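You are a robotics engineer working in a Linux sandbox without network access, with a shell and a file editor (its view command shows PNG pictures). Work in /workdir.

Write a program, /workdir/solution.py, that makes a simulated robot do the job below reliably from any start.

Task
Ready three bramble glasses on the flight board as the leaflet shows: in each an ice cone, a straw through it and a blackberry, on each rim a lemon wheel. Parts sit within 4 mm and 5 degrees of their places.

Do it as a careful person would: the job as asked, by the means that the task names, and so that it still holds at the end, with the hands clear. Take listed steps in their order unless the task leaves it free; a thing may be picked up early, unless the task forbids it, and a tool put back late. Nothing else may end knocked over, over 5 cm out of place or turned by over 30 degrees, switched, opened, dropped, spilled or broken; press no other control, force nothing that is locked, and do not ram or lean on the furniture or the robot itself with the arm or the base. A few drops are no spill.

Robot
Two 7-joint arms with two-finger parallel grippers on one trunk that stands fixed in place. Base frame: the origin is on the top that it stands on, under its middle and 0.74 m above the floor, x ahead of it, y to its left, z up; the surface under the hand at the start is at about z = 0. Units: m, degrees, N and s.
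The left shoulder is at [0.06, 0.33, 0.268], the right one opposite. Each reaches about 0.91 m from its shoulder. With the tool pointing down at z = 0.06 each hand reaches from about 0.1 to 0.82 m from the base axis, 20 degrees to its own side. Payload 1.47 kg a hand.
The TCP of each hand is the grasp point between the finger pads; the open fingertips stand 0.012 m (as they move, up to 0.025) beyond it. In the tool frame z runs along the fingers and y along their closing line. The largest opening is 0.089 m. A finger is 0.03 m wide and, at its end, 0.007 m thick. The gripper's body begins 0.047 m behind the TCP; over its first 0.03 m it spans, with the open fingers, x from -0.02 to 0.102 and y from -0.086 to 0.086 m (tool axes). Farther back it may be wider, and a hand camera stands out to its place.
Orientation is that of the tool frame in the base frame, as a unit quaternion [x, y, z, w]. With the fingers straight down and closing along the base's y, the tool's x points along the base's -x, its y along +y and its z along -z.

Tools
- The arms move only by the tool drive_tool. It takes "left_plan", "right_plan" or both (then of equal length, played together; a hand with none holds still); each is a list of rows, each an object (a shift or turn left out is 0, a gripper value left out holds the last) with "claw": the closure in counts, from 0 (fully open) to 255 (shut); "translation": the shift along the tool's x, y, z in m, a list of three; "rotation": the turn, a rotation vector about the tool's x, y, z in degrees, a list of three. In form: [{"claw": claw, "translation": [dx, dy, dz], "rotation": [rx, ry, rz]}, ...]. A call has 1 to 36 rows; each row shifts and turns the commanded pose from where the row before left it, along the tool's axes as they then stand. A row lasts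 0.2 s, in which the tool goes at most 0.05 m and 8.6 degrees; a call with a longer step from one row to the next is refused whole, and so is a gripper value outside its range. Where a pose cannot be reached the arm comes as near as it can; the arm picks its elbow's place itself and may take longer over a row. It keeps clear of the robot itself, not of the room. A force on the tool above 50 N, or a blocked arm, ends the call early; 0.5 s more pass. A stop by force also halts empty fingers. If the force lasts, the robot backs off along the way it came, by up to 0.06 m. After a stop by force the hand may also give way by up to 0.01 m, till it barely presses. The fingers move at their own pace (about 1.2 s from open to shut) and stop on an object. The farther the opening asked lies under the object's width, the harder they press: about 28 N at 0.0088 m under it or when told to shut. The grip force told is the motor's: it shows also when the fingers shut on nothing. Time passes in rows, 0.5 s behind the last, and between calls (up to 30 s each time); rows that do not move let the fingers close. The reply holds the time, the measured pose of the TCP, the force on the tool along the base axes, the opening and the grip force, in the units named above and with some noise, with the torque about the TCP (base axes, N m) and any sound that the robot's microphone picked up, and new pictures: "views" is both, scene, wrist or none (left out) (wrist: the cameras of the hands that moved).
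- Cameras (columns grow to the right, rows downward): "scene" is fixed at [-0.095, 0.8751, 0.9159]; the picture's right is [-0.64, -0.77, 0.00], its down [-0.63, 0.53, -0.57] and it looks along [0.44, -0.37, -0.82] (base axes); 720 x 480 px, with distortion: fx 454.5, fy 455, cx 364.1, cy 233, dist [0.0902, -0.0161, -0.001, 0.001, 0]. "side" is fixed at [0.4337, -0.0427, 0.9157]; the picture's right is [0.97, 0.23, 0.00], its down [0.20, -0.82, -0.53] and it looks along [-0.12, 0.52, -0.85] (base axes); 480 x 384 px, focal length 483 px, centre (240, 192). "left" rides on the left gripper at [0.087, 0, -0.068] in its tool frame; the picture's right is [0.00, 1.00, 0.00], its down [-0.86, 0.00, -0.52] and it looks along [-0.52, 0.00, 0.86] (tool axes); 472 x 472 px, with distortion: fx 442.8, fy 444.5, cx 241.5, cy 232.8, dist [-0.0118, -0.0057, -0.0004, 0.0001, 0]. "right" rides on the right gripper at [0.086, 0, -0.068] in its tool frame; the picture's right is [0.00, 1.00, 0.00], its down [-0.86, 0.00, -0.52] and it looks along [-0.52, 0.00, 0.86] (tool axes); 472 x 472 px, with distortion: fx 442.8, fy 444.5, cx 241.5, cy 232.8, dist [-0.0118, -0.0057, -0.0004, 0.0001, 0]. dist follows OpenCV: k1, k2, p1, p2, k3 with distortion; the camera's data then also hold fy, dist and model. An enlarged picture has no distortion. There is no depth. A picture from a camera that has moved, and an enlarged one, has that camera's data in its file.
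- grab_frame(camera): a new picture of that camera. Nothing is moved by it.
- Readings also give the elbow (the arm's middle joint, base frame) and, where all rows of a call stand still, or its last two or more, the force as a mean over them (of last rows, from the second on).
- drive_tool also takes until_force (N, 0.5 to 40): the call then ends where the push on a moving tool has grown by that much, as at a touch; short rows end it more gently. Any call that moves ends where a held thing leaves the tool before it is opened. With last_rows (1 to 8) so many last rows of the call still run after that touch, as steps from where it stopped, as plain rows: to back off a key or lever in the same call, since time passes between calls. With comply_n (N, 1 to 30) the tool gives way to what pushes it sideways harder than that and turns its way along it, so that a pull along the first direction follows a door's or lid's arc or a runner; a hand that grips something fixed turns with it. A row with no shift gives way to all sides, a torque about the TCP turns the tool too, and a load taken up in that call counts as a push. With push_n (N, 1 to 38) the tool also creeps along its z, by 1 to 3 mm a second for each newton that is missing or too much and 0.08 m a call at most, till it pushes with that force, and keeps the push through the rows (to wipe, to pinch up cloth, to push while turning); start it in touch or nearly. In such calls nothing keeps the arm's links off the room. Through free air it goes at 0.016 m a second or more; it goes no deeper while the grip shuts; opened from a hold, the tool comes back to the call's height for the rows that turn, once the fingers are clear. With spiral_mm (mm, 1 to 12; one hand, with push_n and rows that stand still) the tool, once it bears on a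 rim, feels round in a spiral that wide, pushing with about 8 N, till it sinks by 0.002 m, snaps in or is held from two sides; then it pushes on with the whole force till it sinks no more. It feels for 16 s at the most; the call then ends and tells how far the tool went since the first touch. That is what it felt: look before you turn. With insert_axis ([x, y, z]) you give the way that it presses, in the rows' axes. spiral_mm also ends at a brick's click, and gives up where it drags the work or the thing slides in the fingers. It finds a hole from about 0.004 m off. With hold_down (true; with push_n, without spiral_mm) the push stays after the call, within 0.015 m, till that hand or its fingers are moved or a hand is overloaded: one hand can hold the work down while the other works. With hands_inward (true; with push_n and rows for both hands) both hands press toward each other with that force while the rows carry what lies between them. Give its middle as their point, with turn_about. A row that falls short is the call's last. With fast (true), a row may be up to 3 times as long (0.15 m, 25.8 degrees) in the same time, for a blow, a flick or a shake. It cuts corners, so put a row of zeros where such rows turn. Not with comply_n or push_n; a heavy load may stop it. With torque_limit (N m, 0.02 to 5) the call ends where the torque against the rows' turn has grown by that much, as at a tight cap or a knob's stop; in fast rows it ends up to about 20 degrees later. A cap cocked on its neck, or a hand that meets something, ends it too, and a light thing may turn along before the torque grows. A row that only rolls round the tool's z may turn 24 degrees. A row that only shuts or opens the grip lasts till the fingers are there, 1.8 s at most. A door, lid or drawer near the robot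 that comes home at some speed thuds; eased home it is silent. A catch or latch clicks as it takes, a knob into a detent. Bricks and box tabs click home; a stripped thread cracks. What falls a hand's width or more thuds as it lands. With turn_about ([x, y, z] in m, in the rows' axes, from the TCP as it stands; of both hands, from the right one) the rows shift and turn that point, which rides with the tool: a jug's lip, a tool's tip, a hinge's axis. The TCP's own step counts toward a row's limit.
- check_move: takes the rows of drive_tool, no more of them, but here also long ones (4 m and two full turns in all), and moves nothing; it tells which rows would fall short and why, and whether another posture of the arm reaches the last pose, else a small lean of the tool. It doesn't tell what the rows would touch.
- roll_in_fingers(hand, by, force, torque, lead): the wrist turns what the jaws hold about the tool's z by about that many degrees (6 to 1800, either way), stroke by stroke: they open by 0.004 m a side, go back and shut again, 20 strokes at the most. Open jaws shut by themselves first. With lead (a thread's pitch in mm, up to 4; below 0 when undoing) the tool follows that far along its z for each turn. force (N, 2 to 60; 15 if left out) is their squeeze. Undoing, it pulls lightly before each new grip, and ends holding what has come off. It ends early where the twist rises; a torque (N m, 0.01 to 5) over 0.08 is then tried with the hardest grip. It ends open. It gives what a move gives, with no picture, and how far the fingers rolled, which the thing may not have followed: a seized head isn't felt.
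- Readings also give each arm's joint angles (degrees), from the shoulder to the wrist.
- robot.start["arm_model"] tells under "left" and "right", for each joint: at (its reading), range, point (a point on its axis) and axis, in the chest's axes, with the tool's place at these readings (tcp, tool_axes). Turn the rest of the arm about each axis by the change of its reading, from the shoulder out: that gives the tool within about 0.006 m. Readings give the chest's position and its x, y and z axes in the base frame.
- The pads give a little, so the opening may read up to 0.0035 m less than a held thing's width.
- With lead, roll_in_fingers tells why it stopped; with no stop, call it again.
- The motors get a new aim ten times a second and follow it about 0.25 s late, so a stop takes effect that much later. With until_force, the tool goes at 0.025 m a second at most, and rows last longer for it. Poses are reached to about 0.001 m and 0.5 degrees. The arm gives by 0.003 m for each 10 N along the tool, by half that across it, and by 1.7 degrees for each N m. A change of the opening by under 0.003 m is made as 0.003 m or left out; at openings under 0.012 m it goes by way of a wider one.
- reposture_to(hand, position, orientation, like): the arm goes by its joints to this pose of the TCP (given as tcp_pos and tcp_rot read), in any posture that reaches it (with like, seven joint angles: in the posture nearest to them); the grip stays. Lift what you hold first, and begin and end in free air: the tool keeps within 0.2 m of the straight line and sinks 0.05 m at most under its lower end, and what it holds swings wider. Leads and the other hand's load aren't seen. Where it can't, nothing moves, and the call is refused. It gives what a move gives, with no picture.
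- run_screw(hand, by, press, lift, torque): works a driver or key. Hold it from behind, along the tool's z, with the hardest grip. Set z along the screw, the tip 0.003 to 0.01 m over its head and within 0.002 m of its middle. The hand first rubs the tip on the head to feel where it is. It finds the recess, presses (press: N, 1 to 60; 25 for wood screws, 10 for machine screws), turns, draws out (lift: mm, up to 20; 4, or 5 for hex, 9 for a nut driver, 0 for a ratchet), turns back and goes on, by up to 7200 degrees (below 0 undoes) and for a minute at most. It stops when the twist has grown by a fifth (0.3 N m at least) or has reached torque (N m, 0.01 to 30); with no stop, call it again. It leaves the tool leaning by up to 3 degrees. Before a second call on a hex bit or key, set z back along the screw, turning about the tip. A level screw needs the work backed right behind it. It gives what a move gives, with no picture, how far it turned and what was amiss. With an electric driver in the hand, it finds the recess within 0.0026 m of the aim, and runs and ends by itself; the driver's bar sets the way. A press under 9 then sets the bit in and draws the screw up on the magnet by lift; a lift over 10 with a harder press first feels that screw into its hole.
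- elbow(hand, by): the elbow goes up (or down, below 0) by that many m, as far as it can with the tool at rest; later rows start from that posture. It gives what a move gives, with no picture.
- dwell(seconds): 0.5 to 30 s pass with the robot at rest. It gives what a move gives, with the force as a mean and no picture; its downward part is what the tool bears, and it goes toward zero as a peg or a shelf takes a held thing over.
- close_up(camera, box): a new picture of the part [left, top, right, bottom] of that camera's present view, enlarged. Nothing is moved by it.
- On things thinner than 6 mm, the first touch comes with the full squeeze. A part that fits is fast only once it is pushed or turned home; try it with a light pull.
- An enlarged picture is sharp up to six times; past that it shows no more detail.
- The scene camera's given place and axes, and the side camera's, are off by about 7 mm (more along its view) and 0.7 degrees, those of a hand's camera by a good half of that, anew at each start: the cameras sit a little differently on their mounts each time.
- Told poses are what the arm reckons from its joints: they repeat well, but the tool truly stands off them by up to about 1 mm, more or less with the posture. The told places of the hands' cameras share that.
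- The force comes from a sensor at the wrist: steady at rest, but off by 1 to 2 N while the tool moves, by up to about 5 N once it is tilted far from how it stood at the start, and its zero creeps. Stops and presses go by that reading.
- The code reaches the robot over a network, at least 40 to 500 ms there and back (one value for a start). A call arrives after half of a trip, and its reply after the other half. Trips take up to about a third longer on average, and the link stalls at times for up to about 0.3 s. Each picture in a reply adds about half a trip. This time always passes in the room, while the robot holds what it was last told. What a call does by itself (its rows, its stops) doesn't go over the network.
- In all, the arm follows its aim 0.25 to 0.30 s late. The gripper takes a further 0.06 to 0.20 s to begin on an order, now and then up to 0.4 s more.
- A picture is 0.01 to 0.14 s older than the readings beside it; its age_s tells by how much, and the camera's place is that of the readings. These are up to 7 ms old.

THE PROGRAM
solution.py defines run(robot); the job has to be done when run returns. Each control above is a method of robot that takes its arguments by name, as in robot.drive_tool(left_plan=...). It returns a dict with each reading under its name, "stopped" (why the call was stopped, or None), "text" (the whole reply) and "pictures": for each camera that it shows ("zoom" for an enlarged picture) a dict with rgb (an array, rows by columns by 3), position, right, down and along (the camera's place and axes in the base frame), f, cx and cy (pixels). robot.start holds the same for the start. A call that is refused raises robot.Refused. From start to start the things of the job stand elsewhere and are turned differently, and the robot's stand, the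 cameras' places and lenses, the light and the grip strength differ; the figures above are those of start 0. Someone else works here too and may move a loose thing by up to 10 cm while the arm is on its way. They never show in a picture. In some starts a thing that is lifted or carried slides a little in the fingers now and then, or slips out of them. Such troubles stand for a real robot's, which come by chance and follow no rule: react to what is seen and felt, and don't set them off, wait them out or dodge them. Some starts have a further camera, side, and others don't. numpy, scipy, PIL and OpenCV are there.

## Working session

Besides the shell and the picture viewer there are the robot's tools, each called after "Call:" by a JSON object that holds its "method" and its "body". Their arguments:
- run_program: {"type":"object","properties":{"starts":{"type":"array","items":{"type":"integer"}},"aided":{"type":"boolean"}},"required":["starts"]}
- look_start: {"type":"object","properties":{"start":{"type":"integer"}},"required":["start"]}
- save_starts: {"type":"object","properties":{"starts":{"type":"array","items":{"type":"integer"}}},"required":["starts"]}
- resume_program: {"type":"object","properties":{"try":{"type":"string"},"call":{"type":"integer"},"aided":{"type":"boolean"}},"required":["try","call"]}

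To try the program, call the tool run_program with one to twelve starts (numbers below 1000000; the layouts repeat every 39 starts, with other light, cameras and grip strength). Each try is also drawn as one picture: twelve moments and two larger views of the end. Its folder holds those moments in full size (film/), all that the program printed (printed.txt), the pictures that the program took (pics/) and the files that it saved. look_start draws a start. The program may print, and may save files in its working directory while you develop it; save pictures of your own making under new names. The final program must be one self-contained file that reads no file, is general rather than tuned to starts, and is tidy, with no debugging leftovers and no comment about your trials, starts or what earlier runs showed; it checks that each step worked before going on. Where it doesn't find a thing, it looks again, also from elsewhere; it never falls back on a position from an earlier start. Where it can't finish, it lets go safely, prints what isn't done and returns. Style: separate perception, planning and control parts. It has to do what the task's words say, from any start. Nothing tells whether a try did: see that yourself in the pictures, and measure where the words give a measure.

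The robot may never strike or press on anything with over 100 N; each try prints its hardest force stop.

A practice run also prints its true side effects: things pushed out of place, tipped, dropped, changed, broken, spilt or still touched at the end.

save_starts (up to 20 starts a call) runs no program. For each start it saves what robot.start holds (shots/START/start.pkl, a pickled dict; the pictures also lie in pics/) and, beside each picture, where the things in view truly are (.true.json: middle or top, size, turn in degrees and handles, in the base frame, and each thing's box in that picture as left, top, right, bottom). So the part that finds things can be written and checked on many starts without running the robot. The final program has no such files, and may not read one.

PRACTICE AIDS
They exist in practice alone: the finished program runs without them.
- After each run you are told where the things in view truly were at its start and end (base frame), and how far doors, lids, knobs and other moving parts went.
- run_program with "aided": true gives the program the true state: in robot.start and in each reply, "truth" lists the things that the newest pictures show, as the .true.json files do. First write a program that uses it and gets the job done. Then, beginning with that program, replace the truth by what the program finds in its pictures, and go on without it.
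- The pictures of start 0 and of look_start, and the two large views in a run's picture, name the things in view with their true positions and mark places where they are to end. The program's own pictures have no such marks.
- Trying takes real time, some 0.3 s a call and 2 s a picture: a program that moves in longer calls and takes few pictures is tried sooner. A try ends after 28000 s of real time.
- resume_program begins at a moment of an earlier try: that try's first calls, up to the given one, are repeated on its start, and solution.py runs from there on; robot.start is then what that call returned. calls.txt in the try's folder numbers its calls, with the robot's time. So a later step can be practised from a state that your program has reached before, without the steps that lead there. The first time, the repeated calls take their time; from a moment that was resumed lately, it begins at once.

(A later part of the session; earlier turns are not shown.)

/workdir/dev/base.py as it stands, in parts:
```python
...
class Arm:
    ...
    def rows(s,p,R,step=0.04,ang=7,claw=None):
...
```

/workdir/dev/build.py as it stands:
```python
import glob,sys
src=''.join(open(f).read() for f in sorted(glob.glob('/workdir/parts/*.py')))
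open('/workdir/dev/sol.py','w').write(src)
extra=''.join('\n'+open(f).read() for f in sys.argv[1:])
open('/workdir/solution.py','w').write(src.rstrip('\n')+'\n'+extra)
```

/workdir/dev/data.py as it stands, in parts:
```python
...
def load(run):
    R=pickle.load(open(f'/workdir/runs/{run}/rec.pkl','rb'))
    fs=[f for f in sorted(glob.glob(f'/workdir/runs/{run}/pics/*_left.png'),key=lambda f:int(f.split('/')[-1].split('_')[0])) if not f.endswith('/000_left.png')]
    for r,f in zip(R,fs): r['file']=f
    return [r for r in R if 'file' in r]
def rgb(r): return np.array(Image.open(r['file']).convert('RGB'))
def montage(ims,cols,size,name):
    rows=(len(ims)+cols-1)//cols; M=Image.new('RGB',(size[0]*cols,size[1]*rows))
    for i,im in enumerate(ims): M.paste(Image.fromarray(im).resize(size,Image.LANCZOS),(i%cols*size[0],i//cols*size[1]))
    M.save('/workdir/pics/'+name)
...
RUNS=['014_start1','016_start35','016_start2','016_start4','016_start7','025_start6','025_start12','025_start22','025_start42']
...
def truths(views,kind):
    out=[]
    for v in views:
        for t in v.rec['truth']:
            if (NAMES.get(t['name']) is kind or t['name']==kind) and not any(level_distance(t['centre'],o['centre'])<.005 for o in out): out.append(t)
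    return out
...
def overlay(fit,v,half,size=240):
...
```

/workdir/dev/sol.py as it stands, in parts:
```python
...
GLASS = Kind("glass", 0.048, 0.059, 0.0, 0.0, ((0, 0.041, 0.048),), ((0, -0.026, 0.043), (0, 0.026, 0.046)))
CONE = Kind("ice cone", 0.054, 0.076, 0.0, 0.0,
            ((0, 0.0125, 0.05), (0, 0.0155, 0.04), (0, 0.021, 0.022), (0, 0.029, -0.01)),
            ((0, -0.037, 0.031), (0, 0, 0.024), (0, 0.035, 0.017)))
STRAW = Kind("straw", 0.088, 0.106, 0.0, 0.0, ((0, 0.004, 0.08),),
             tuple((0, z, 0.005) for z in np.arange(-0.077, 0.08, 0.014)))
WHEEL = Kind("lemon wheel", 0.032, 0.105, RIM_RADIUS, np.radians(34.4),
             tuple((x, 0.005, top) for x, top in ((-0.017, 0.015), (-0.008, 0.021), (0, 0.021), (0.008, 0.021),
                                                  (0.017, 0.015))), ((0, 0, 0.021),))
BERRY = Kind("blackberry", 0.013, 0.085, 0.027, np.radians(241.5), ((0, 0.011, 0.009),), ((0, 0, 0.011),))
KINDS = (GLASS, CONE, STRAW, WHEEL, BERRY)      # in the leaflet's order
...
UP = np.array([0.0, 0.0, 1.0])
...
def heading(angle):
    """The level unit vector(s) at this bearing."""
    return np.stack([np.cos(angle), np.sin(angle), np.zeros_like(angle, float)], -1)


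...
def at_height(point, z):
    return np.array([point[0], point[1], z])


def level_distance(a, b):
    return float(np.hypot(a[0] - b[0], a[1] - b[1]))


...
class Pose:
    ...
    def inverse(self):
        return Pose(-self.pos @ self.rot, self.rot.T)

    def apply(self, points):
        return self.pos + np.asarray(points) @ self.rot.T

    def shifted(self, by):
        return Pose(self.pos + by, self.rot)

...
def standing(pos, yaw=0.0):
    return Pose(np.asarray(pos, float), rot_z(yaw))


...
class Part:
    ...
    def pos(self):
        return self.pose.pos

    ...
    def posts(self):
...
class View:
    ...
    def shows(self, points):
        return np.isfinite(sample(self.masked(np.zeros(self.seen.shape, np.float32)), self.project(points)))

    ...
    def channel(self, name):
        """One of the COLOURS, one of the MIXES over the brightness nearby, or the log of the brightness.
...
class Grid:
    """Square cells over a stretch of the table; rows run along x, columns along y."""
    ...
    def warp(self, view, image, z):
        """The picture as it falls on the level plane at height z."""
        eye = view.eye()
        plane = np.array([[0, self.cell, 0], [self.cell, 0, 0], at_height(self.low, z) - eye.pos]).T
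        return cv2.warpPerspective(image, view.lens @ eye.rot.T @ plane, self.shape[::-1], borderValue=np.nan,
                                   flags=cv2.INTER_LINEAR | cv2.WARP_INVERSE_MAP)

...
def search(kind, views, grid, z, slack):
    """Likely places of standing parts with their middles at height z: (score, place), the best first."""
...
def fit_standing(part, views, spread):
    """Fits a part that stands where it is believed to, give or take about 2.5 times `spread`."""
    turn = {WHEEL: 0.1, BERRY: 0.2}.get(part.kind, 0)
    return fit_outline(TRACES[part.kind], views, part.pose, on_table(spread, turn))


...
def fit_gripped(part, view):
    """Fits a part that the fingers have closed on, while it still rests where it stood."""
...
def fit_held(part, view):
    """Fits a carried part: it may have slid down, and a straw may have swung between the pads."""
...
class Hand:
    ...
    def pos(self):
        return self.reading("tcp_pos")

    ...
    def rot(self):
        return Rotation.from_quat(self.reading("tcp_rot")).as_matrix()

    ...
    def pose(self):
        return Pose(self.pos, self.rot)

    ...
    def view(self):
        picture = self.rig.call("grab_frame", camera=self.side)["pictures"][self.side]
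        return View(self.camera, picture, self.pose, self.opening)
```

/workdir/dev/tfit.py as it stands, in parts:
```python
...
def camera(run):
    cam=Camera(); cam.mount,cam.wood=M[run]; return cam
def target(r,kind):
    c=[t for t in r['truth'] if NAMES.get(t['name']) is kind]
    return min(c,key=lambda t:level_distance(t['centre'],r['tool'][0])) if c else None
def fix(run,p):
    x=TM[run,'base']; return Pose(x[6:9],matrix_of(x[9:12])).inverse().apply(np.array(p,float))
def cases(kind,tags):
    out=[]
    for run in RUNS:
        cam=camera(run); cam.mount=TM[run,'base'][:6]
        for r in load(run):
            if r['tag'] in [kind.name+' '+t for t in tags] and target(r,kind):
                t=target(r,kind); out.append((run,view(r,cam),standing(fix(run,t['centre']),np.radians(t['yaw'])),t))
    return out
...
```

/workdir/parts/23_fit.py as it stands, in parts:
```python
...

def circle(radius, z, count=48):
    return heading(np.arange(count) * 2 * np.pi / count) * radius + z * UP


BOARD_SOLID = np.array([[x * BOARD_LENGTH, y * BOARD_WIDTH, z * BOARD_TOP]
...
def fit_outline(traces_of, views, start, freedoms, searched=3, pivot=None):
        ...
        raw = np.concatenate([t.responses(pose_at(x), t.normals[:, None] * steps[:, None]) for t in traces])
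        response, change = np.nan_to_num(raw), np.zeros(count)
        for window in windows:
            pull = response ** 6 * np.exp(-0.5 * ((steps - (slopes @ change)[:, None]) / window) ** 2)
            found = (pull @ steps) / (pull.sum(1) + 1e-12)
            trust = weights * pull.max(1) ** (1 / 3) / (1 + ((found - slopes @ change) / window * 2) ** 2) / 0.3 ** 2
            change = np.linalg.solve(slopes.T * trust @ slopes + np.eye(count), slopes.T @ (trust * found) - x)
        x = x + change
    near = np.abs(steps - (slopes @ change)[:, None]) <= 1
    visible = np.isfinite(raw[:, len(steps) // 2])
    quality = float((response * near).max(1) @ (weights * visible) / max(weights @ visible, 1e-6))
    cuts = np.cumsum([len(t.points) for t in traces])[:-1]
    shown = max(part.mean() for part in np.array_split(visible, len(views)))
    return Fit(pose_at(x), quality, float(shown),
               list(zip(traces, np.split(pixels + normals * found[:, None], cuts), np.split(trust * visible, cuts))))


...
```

```bash
cd /workdir && cat > dev/t.py <<'E'
import sys; sys.path.insert(0,'dev')
from tfit import *
kind=WHEEL; ims=[]
for run in ['025_start6','025_start42']:
    cam=camera(run); cam.mount=TM[run,'base'][:6]
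    for r in load(run):
        t=target(r,kind); tool=Pose(*r['tool']); stage=r['tag'][len(kind.name)+1:]
        if not r['tag'].startswith(kind.name) or stage not in('near','gripped','lifted','arrived','poised'): continue
        v=view(r,cam); true=fix(run,t['centre'])
        if stage=='near': f=fit_standing(Part(kind,standing(at_height(true,.032),np.radians(t['yaw']))),[v],.003); rest=f.pose
        elif stage=='gripped': f=fit_gripped(Part(kind,rest),v); held=tool.inverse()@f.pose
        else: f=fit_held(Part(kind,tool@held),v)
        print(run,stage,'fit',tool.inverse().apply(f.pose.pos)[[0,2]]*1000,'true',tool.inverse().apply(true)[[0,2]]*1000,'raw',tool.inverse().apply(t['centre'])[[0,2]]*1000,'q%.2f'%f.quality,'lean %.0f'%np.degrees(np.arcsin(tool.rot[2,0])))
        if run=='025_start6': ims.append(overlay(f,v,.028,260))
montage(ims[:10],5,(260,260),'m1.png')
E
python3 dev/t.py
```

```text
025_start6 near fit [17.4  53.65] true [17.22 54.36] raw [17.19 53.77] q0.60 lean -30
025_start6 gripped fit [ 3.06 28.53] true [ 2.47 29.47] raw [ 2.44 28.86] q0.48 lean -30
025_start6 lifted fit [ 2.93 28.31] true [ 2.29 29.7 ] raw [ 2.4  29.01] q0.54 lean -30
025_start6 arrived fit [ 3.41 29.14] true [ 2.9  27.83] raw [ 1.69 28.39] q0.74 lean -30
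025_start6 poised fit [ 3.42 29.17] true [ 2.97 27.88] raw [ 1.7  28.47] q0.73 lean -30
025_start6 near fit [ 0.33 58.28] true [-0.48 58.69] raw [-0.72 58.3 ] q0.60 lean 0
025_start6 gripped fit [ 1.04 30.01] true [ 1.53 30.42] raw [ 1.31 30.01] q0.59 lean 0
025_start6 lifted fit [ 1.03 30.77] true [ 1.49 30.23] raw [ 1.11 29.81] q0.49 lean 0
025_start6 arrived fit [ 1.04 30.84] true [ 1.89 29.78] raw [ 0.5 29.7] q0.64 lean -0
025_start6 poised fit [ 1.03 31.24] true [ 2.2 29.5] raw [ 0.75 29.4 ] q0.67 lean 0
025_start6 near fit [10.1  56.32] true [ 9.3  56.84] raw [ 9.4 56.5] q0.54 lean -15
025_start6 gripped fit [ 1.79 29.39] true [ 1.93 29.68] raw [ 2.03 29.35] q0.51 lean -15
025_start6 lifted fit [ 1.95 30.  ] true [ 1.49 29.48] raw [ 1.76 29.11] q0.63 lean -15
025_start6 arrived fit [ 2.21 30.96] true [ 3.52 28.93] raw [ 2.11 29.25] q0.70 lean -15
025_start6 poised fit [ 2.15 30.75] true [ 3.25 28.16] raw [ 1.78 28.49] q0.66 lean -15
025_start42 near fit [ 0.43 58.8 ] true [-0.66 59.69] raw [-0.18 58.8 ] q0.64 lean 0
025_start42 gripped fit [ 0.69 28.8 ] true [-0.68 29.69] raw [-0.2 28.8] q0.66 lean 0
025_start42 lifted fit [ 0.68 28.98] true [-0.17 29.79] raw [ 0.04 28.9 ] q0.53 lean 0
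025_start42 arrived fit [ 0.68 27.46] true [-1.1  28.59] raw [-0.16 28.3 ] q0.69 lean -0
025_start42 poised fit [ 0.68 29.35] true [-1.18 29.39] raw [-0.15 29.1 ] q0.25 lean 0
025_start42 near fit [-0.42 58.19] true [-1.08 59.06] raw [-0.52 58.2 ] q0.69 lean 0
025_start42 gripped fit [-0.62 30.6 ] true [-1.44 31.47] raw [-0.88 30.59] q0.73 lean 0
025_start42 lifted fit [-0.62 30.59] true [-1.59 31.06] raw [-1.3  30.18] q0.57 lean 1
025_start42 arrived fit [-0.62 29.94] true [-1.38 31.13] raw [-0.55 30.7 ] q0.65 lean -0
025_start42 poised fit [-0.62 29.87] true [-1.86 30.42] raw [-0.94 29.99] q0.64 lean 0
025_start42 near fit [-0.2 58.5] true [-0.43 59.36] raw [ 0.21 58.5 ] q0.66 lean 0
025_start42 gripped fit [-0.9 29.3] true [-2.   30.15] raw [-1.36 29.3 ] q0.70 lean 0
025_start42 lifted fit [-0.9  28.92] true [-1.91 29.65] raw [-1.54 28.79] q0.57 lean 0
025_start42 arrived fit [-0.9  27.03] true [-1.58 28.77] raw [-0.87 28.2 ] q0.50 lean -0
025_start42 poised fit [-0.89 27.86] true [-2.04 29.76] raw [-1.23 29.21] q0.29 lean 0
```

View /workdir/pics/m1.png

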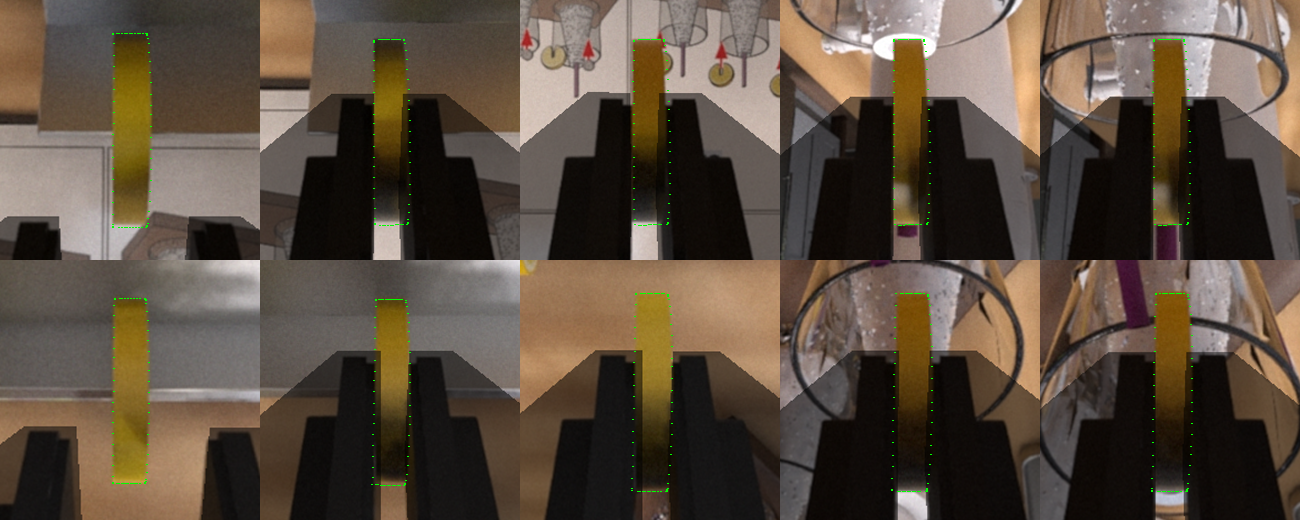

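```bash
cd /workdir && cat > dev/tsearch.py <<'E'
import sys,time; sys.path.insert(0,'dev')
from tfit import *
def test(run):
    cam=camera(run); V=[view(r,cam) for r in load(run) if r['tag'] in('survey','wall')]; t0=time.time()
    grid=Grid((-.05,-.55),(.68,1.08)); out=[]; bad=[]
    for kind in KINDS:
        T=[np.array(t['centre']) for t in truths(V,kind)]; rows=[]
        for s,p in search(kind,V,grid,kind.stock_height,.002):
            vs=[v for v in V if v.shows(p+UP*kind.posts[0][2]*.9)]
            f=max((fit_standing(Part(kind,standing(p,y)),vs,.003) for y in (np.arange(0,np.pi,.4) if kind is WHEEL else [0,1,2] if kind is BERRY else [0])),key=lambda f:f.quality)
            d=min(level_distance(f.pose.pos,t) for t in T); rows.append((s,f.quality,d,len(vs),f.pose.pos))
        rows.sort(key=lambda r:-r[0]*r[1]**2)
        out.append(' '.join('%2d/%2d%s'%(s*100,q*100,'' if d<.005 else '?' if d<.015 else 'X') for s,q,d,n,p in rows[:5]).ljust(33))
    return '%-8s'%run[4:]+'|'.join(out)+'%.0fs'%(time.time()-t0)
if __name__=='__main__':
    from multiprocessing import Pool
    with Pool(2) as p: print('\n'.join(p.map(test,sys.argv[1:] or RUNS)))
E
OMP_NUM_THREADS=1 python3 dev/tsearch.py
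```

```text
start1  88/74 76/73 54/62 14/30X 24/22X  |85/61 79/58 77/55X 79/54 64/60X  |103/64 103/63 102/61 78/47? 57/36|66/51X 47/60 41/63 38/64 69/35X  |85/83 82/82 79/83 33/77X 27/50X  8s
start35 88/81 81/80 69/80 19/39X 20/32X  |79/60 82/59 65/57X 63/51X 63/50X |103/67 103/64 103/64 58/49? 57/44?|66/54X 35/65 29/63 63/41X 23/66  |85/85 85/84 79/86 30/63X 35/50X  8s
start2  85/74 84/75 67/75 26/34X 26/25X  |79/62 79/60 87/55 65/60X 51/51X  |103/68 102/64 91/63 73/47? 50/42?|34/59 21/65 14/63 46/32X 52/29X  |85/84 85/84 82/83 17/79X 25/60X  7s
start4  93/77 60/73 55/70 15/30X 14/23X  |85/57 79/57 79/56 73/58X 54/54X  |93/71 103/64 89/64 46/42 52/37?  |36/64 26/66 28/61 73/37X 33/34X  |83/84 82/82 76/83 24/81X 36/62X  7s
start7  82/73 84/72 56/67 18/30X 14/33X  |85/63 84/59 83/58 77/59X 53/54X  |103/62 96/63 86/66 49/57 77/41X  |43/67 43/66 46/64 66/52X 69/37X  |90/84 90/84 91/83 61/75X 26/58X  8s
start6  82/75 79/66 59/73 19/24X 15/27X  |83/62 88/55 79/57 63/58X 66/50X  |103/63 82/65 86/63 40/40? 26/44X |49/60 66/51X 40/65 38/61 66/37X  |90/82 90/81 90/81 29/77X 25/62X  8s
start12 86/81 86/80 70/80 18/35X 16/34X  |85/63 79/62 84/57 62/61X 66/52X  |109/65 111/63 103/64 53/41X 51/40X|41/63 33/65 33/63 64/35X 52/35X  |79/86 79/86 79/84 39/60X 37/54X  8s
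start22 87/80 84/78 82/78 26/28X 19/32X  |64/60X 63/50X 88/37 79/38 61/42X |114/64 103/64 108/60 64/48? 38/29X|66/58X 35/57 52/40X 25/57 21/60  |85/85 85/83 84/83 63/86X 33/60X  8s
start42 79/77 84/74 73/73 17/34X 19/26X  |85/56 65/62X 79/56 73/53X 63/56X |111/68 111/66 103/66 50/42X 51/40X|79/49X 27/65 25/67 52/33X 46/34X |88/85 87/85 88/84 65/68X 24/54X  7s
```

```bash
cd /workdir && cat > dev/t.py <<'E'
import sys; sys.path.insert(0,'dev')
from tfit import *
ims={CONE:[],WHEEL:[],BERRY:[]}
for run in ['014_start1','016_start7','025_start22','025_start42']:
    cam=camera(run); V=[view(r,cam) for r in load(run) if r['tag'] in('survey','wall')]; grid=Grid((-.05,-.55),(.68,1.08))
    for kind in ims:
        T=[np.array(t['centre']) for t in truths(V,kind)]; n=0
        for s,p in search(kind,V,grid,kind.stock_height,.002):
            if min(level_distance(p,t) for t in T)>.015 and n<2:
                vs=[v for v in V if v.shows(p+UP*kind.posts[0][2]*.9)]; n+=1
                f=fit_standing(Part(kind,standing(p)),vs,.003); ims[kind].append(overlay(f,vs[0],.06,170)); print(kind.name,(p[:2]*100).round(),len(vs),end='; ')
montage(sum(ims.values(),[]),8,(170,170),'m1.png')
E
python3 dev/t.py
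```

```text
ice cone [56. 52.] 3; ice cone [55. 36.] 1; lemon wheel [28. -9.] 2; lemon wheel [ 21. -26.] 1; blackberry [ 18. -13.] 2; blackberry [60. 38.] 2; ice cone [56. 66.] 2; ice cone [55. 60.] 2; lemon wheel [27. 11.] 2; lemon wheel [20. -6.] 1; blackberry [60.  0.] 1; blackberry [18.  7.] 2; ice cone [55. 20.] 2; ice cone [55. 10.] 1; lemon wheel [ 23. -51.] 1; lemon wheel [ 26. -38.] 2; blackberry [ 23. -54.] 1; blackberry [ 60. -50.] 1; ice cone [61. 39.] 2; ice cone [59. 23.] 1; lemon wheel [ 26. -40.] 2; lemon wheel [ 30. -28.] 2; blackberry [ 66. -35.] 1; blackberry [ 25. -28.] 2; 
```

View /workdir/pics/m1.png

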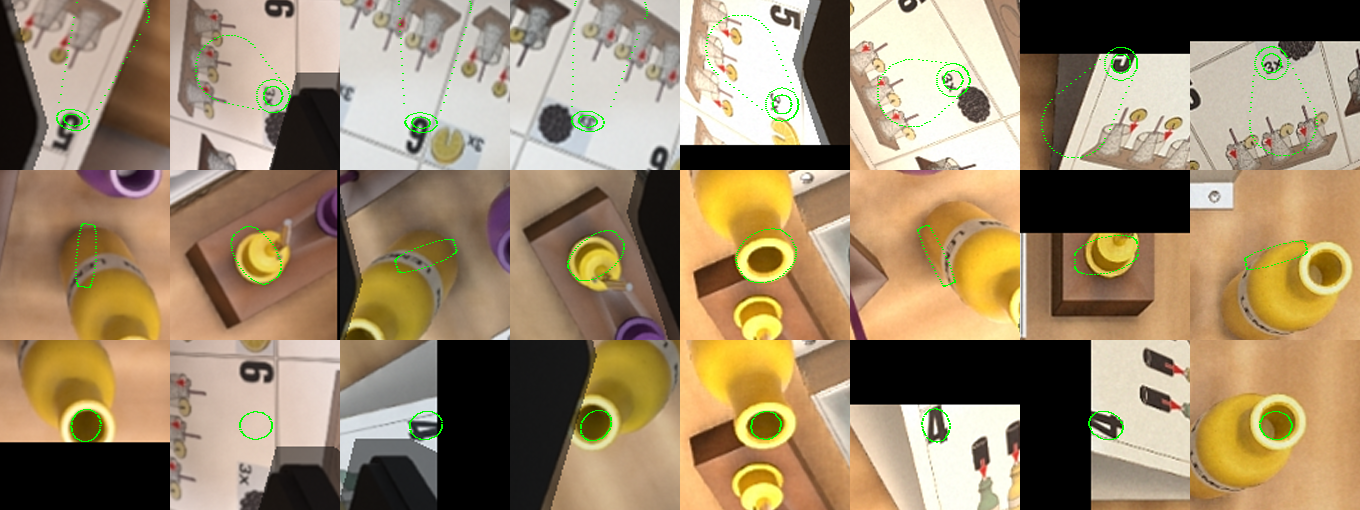

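```bash
cd /workdir && cat > dev/t.py <<'E'
import sys; sys.path.insert(0,'dev')
from tfit import *
ims=[]
for run in RUNS:
    cam=camera(run); V=[view(r,cam) for r in load(run) if r['tag'] in('survey','wall')]; grid=Grid((-.1,-.55),(.85,1.15),.004)
    P=np.array([grid.warp(v,v.channel('wood'),0) for v in V]); w=np.nanmax(np.r_[P,np.full((1,)+grid.shape,-1)],0)
    im=np.where(w[...,None]<0,[0,0,120],w[...,None]*[255,255,255]).astype(np.uint8)[::-1,::-1]; ims.append(np.ascontiguousarray(im))
montage(ims,3,(425,238),'m1.png')
E
python3 dev/t.py
```

```text
(no output)
```

View /workdir/pics/m1.png

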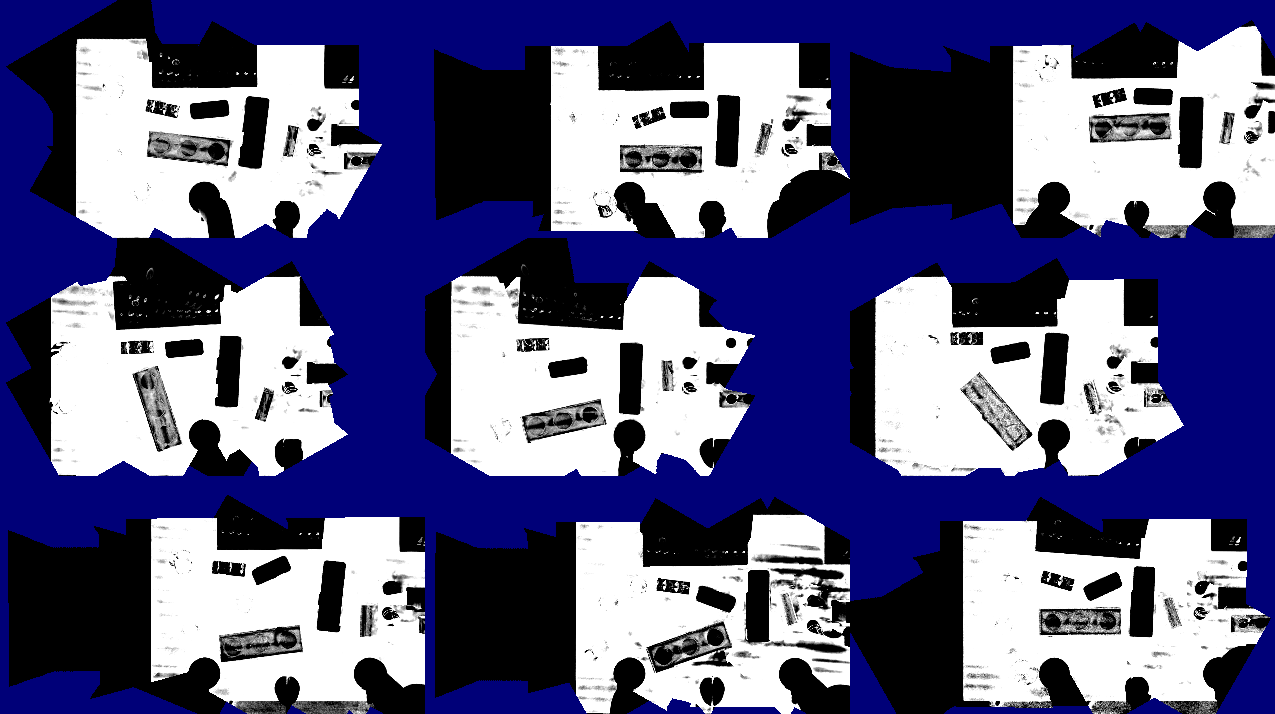

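```bash
cd /workdir && cat > dev/t.py <<'E'
import sys; sys.path.insert(0,'dev')
from tfit import *
ims=[]
for tag in ('glass arrived','ice cone arrived','blackberry poised'):
  for run,k in (('014_start1',0),('014_start1',2),('025_start6',0),('025_start12',1),('025_start42',0),('025_start42',2)):
    rs=[r for r in load(run) if r['tag']==tag]; ims.append(rgb(rs[min(k,len(rs)-1)]))
montage(ims,6,(250,250),'m1.png')
E
python3 dev/t.py; grep -h "^blackberry" runs/01[3-9]*/log.txt runs/025*/log.txt | cut -c1-130
```

```text
blackberry lean 0 grip 0.0195 4.1 touch False 0.1 [0.2 0.2 0.3] err [1.3 0.7 0. ] 54 7 call 585
blackberry lean 15 grip 0.0197 3.9 touch False 0.7 [-0.3 -0.2  0.6] err [ -0.4  -0.3 -65. ] 0 0 call 592
blackberry lean 0 grip 0.0197 4.8 touch False 0.4 [-0.4  0.1  0.1] err [-2.5 -4.3 -9. ] 38 9 call 660
blackberry lean -15 grip 0.0195 4.4 touch True 3.2 [-1.3  0.4  0.9] err [  1.2   1.  -17. ] 32 5 call 486
blackberry lean -15 grip 0.0175 0.0 touch True 2.7 [-0.8  0.8  0.3] err [ -3.8 112.  -17. ] 32 5 call 542
blackberry lean 15 grip 0.0191 4.1 touch True 1.7 [-0.4  0.1 -0.2] err [ -0.8  -4.  -19. ] 22 4 call 578
blackberry lean 0 grip 0.0197 4.3 touch True 5.4 [-0.2  0.5  1.5] err [ 2.5  1.7 -2. ] 38 -6 call 444
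blackberry lean 0 grip 0.0201 3.9 touch False -0.2 [-0.2  0.1  0.4] err [-1.5 -5.3 -3. ] 40 8 call 482
blackberry lean 0 grip 0.0194 4.7 touch False 0.1 [ 0.1  0.  -0.3] err [  5.9   0.5 -15. ] 26 10 call 499
blackberry lean 0 grip 0.02 5.5 touch False -0.2 [0.  0.1 0.2] err [-1.  -0.8 -6. ] 34 2 call 469
blackberry lean 0 grip 0.02 4.4 touch False 0.4 [-0.5  0.2  0.2] err [ -0.   -0.8 -16. ] 31 -4 call 503
blackberry lean 15 grip 0.0191 4.2 touch True 7.8 [ 0.   0.7 -0.4] err [-0.1 -0.1  5. ] 37 -3 call 562
blackberry lean 0 grip 0.0202 4.5 touch False 0.7 [ 0.   0.3 -0.4] err [ 0.9  1.9 -4. ] 28 2 call 596
blackberry lean 0 grip 0.0205 4.1 touch False -0.5 [-0.2  0.4 -0.3] err [ 0.9  1.9 -2. ] 37 -8 call 630
blackberry lean -15 grip 0.0196 4.1 touch True 3.0 [-0.2  0.6  0.6] err [ -0.3   5.  -15. ] 44 -7 call 636
blackberry lean 15 grip 0.0199 3.8 touch True 1.4 [0.1 0.4 1.2] err [-0.7 -0.1 -3. ] 46 -10 call 642
blackberry lean 15 grip 0.0196 4.2 touch True 1.3 [0.7 0.4 1.6] err [ 0.3  0.9 -2. ] 22 1 call 676
blackberry lean 0 grip 0.0203 3.5 touch False -1.0 [-0.4  0.4  0.9] err [ 0.3  0.9 -5. ] 43 -6 call 710
blackberry lean 15 grip 0.0195 3.6 touch False -0.4 [ 0.  -0.2  0.2] err [ -0.8   0.4 -13. ] 19 0 call 652
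blackberry lean -30 grip 0.0189 2.9 touch True 3.5 [0.  0.  1.1] err [  2.2   1.4 -13. ] 58 -7 call 686
```

View /workdir/pics/m1.png

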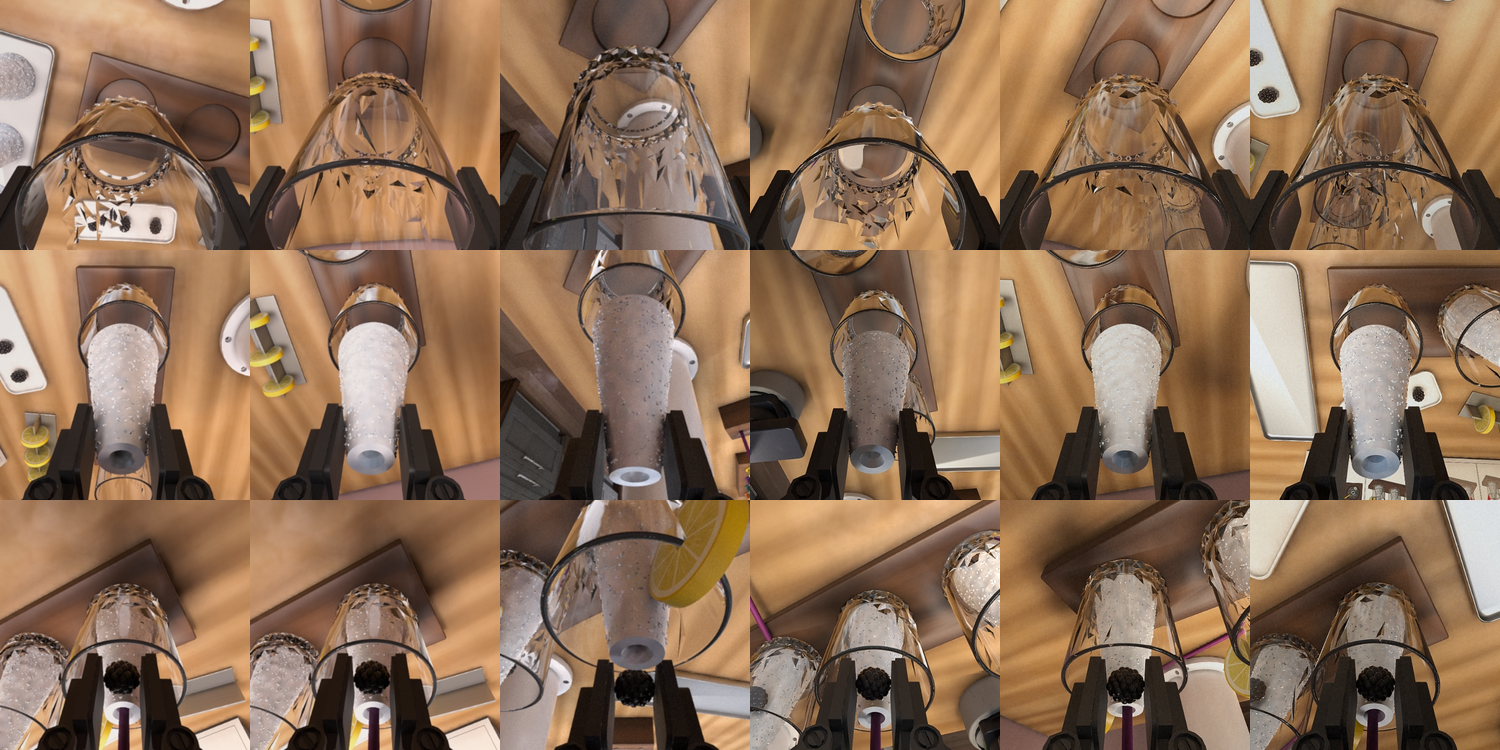

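```bash
cd /workdir && python3 - <<'E'
s=open('parts/23_fit.py').read()
s=s.replace('''    near = np.abs(steps - (slopes @ change)[:, None]) <= 1
    visible = np.isfinite(raw[:, len(steps) // 2])
    quality = float((response * near).max(1) @ (weights * visible) / max(weights @ visible, 1e-6))
''','''    off = np.abs(steps - (slopes @ change)[:, None])
    visible = np.isfinite(raw[:, len(steps) // 2])
    sharpness = (response * (off <= 1)).max(1) - SH * (response * (off >= 3.5)).sum(1) / np.maximum((off >= 3.5).sum(1), 1)
    quality = float(sharpness @ (weights * visible) / max(weights @ visible, 1e-6))
''').replace("def circle(","SH = 1\n\n\ndef circle(",1)
open('parts/23_fit.py','w').write(s)
E
python3 dev/build.py; cat > dev/t.py <<'E'
import sys; sys.path.insert(0,'dev')
from tfit import *
for kind,ok in ((WHEEL,lambda c:c[2].pos[2]<.05),(BERRY,lambda c:c[3]['tilt']<5 and c[2].pos[2]<.02),(CONE,lambda c:1),(GLASS,lambda c:1),(STRAW,lambda c:c[3]['tilt']<1 and c[1].shows(c[2].pos+UP*.08))):
  C=[c for c in cases(kind,('hover',)) if ok(c)]
  for sol.SH in (0,1,1.5):
    rng=np.random.default_rng(0); good=[];bad=[]
    for run,v,true,t in C:
        good.append(fit_standing(Part(kind,true.shifted(heading(rng.uniform(0,6.3))*.008)),[v],.005).quality)
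        for d in (.02,.03,.06):
            f=fit_standing(Part(kind,true.shifted(heading(rng.uniform(0,6.3))*d)),[v],.005)
            if f.shown>.5 and min(level_distance(f.pose.pos,o['centre']) for o in v.rec['truth'])>.005: bad.append(f.quality)
    print('%-12s'%kind.name,sol.SH,'good',np.percentile(good,[0,10,50]),'bad',np.percentile(bad,[50,90,97,100]))
E
python3 dev/t.py
```

```text
lemon wheel  0 good [0.53 0.61 0.68] bad [0.27 0.44 0.47 0.47]
lemon wheel  1 good [0.4  0.44 0.52] bad [0.16 0.3  0.33 0.35]
lemon wheel  1.5 good [0.32 0.35 0.44] bad [0.09 0.24 0.27 0.3 ]
blackberry   0 good [0.39 0.65 0.71] bad [0.22 0.38 0.42 0.43]
blackberry   1 good [0.28 0.45 0.55] bad [0.15 0.31 0.33 0.34]
blackberry   1.5 good [0.23 0.36 0.47] bad [0.12 0.27 0.29 0.3 ]
ice cone     0 good [0.43 0.5  0.6 ] bad [0.27 0.36 0.43 0.51]
ice cone     1 good [0.31 0.32 0.4 ] bad [0.11 0.16 0.17 0.24]
ice cone     1.5 good [0.21 0.23 0.31] bad [0.03 0.06 0.08 0.1 ]
glass        0 good [0.64 0.7  0.77] bad [0.16 0.22 0.25 0.26]
glass        1 good [0.49 0.6  0.69] bad [0.08 0.11 0.12 0.13]
glass        1.5 good [0.42 0.55 0.65] bad [0.03 0.06 0.07 0.08]
straw        0 good [0.63 0.64 0.65] bad [0.31 0.43 0.47 0.77]
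straw        1 good [0.52 0.54 0.57] bad [0.22 0.34 0.37 0.7 ]
straw        1.5 good [0.46 0.5  0.53] bad [0.17 0.3  0.34 0.66]
```

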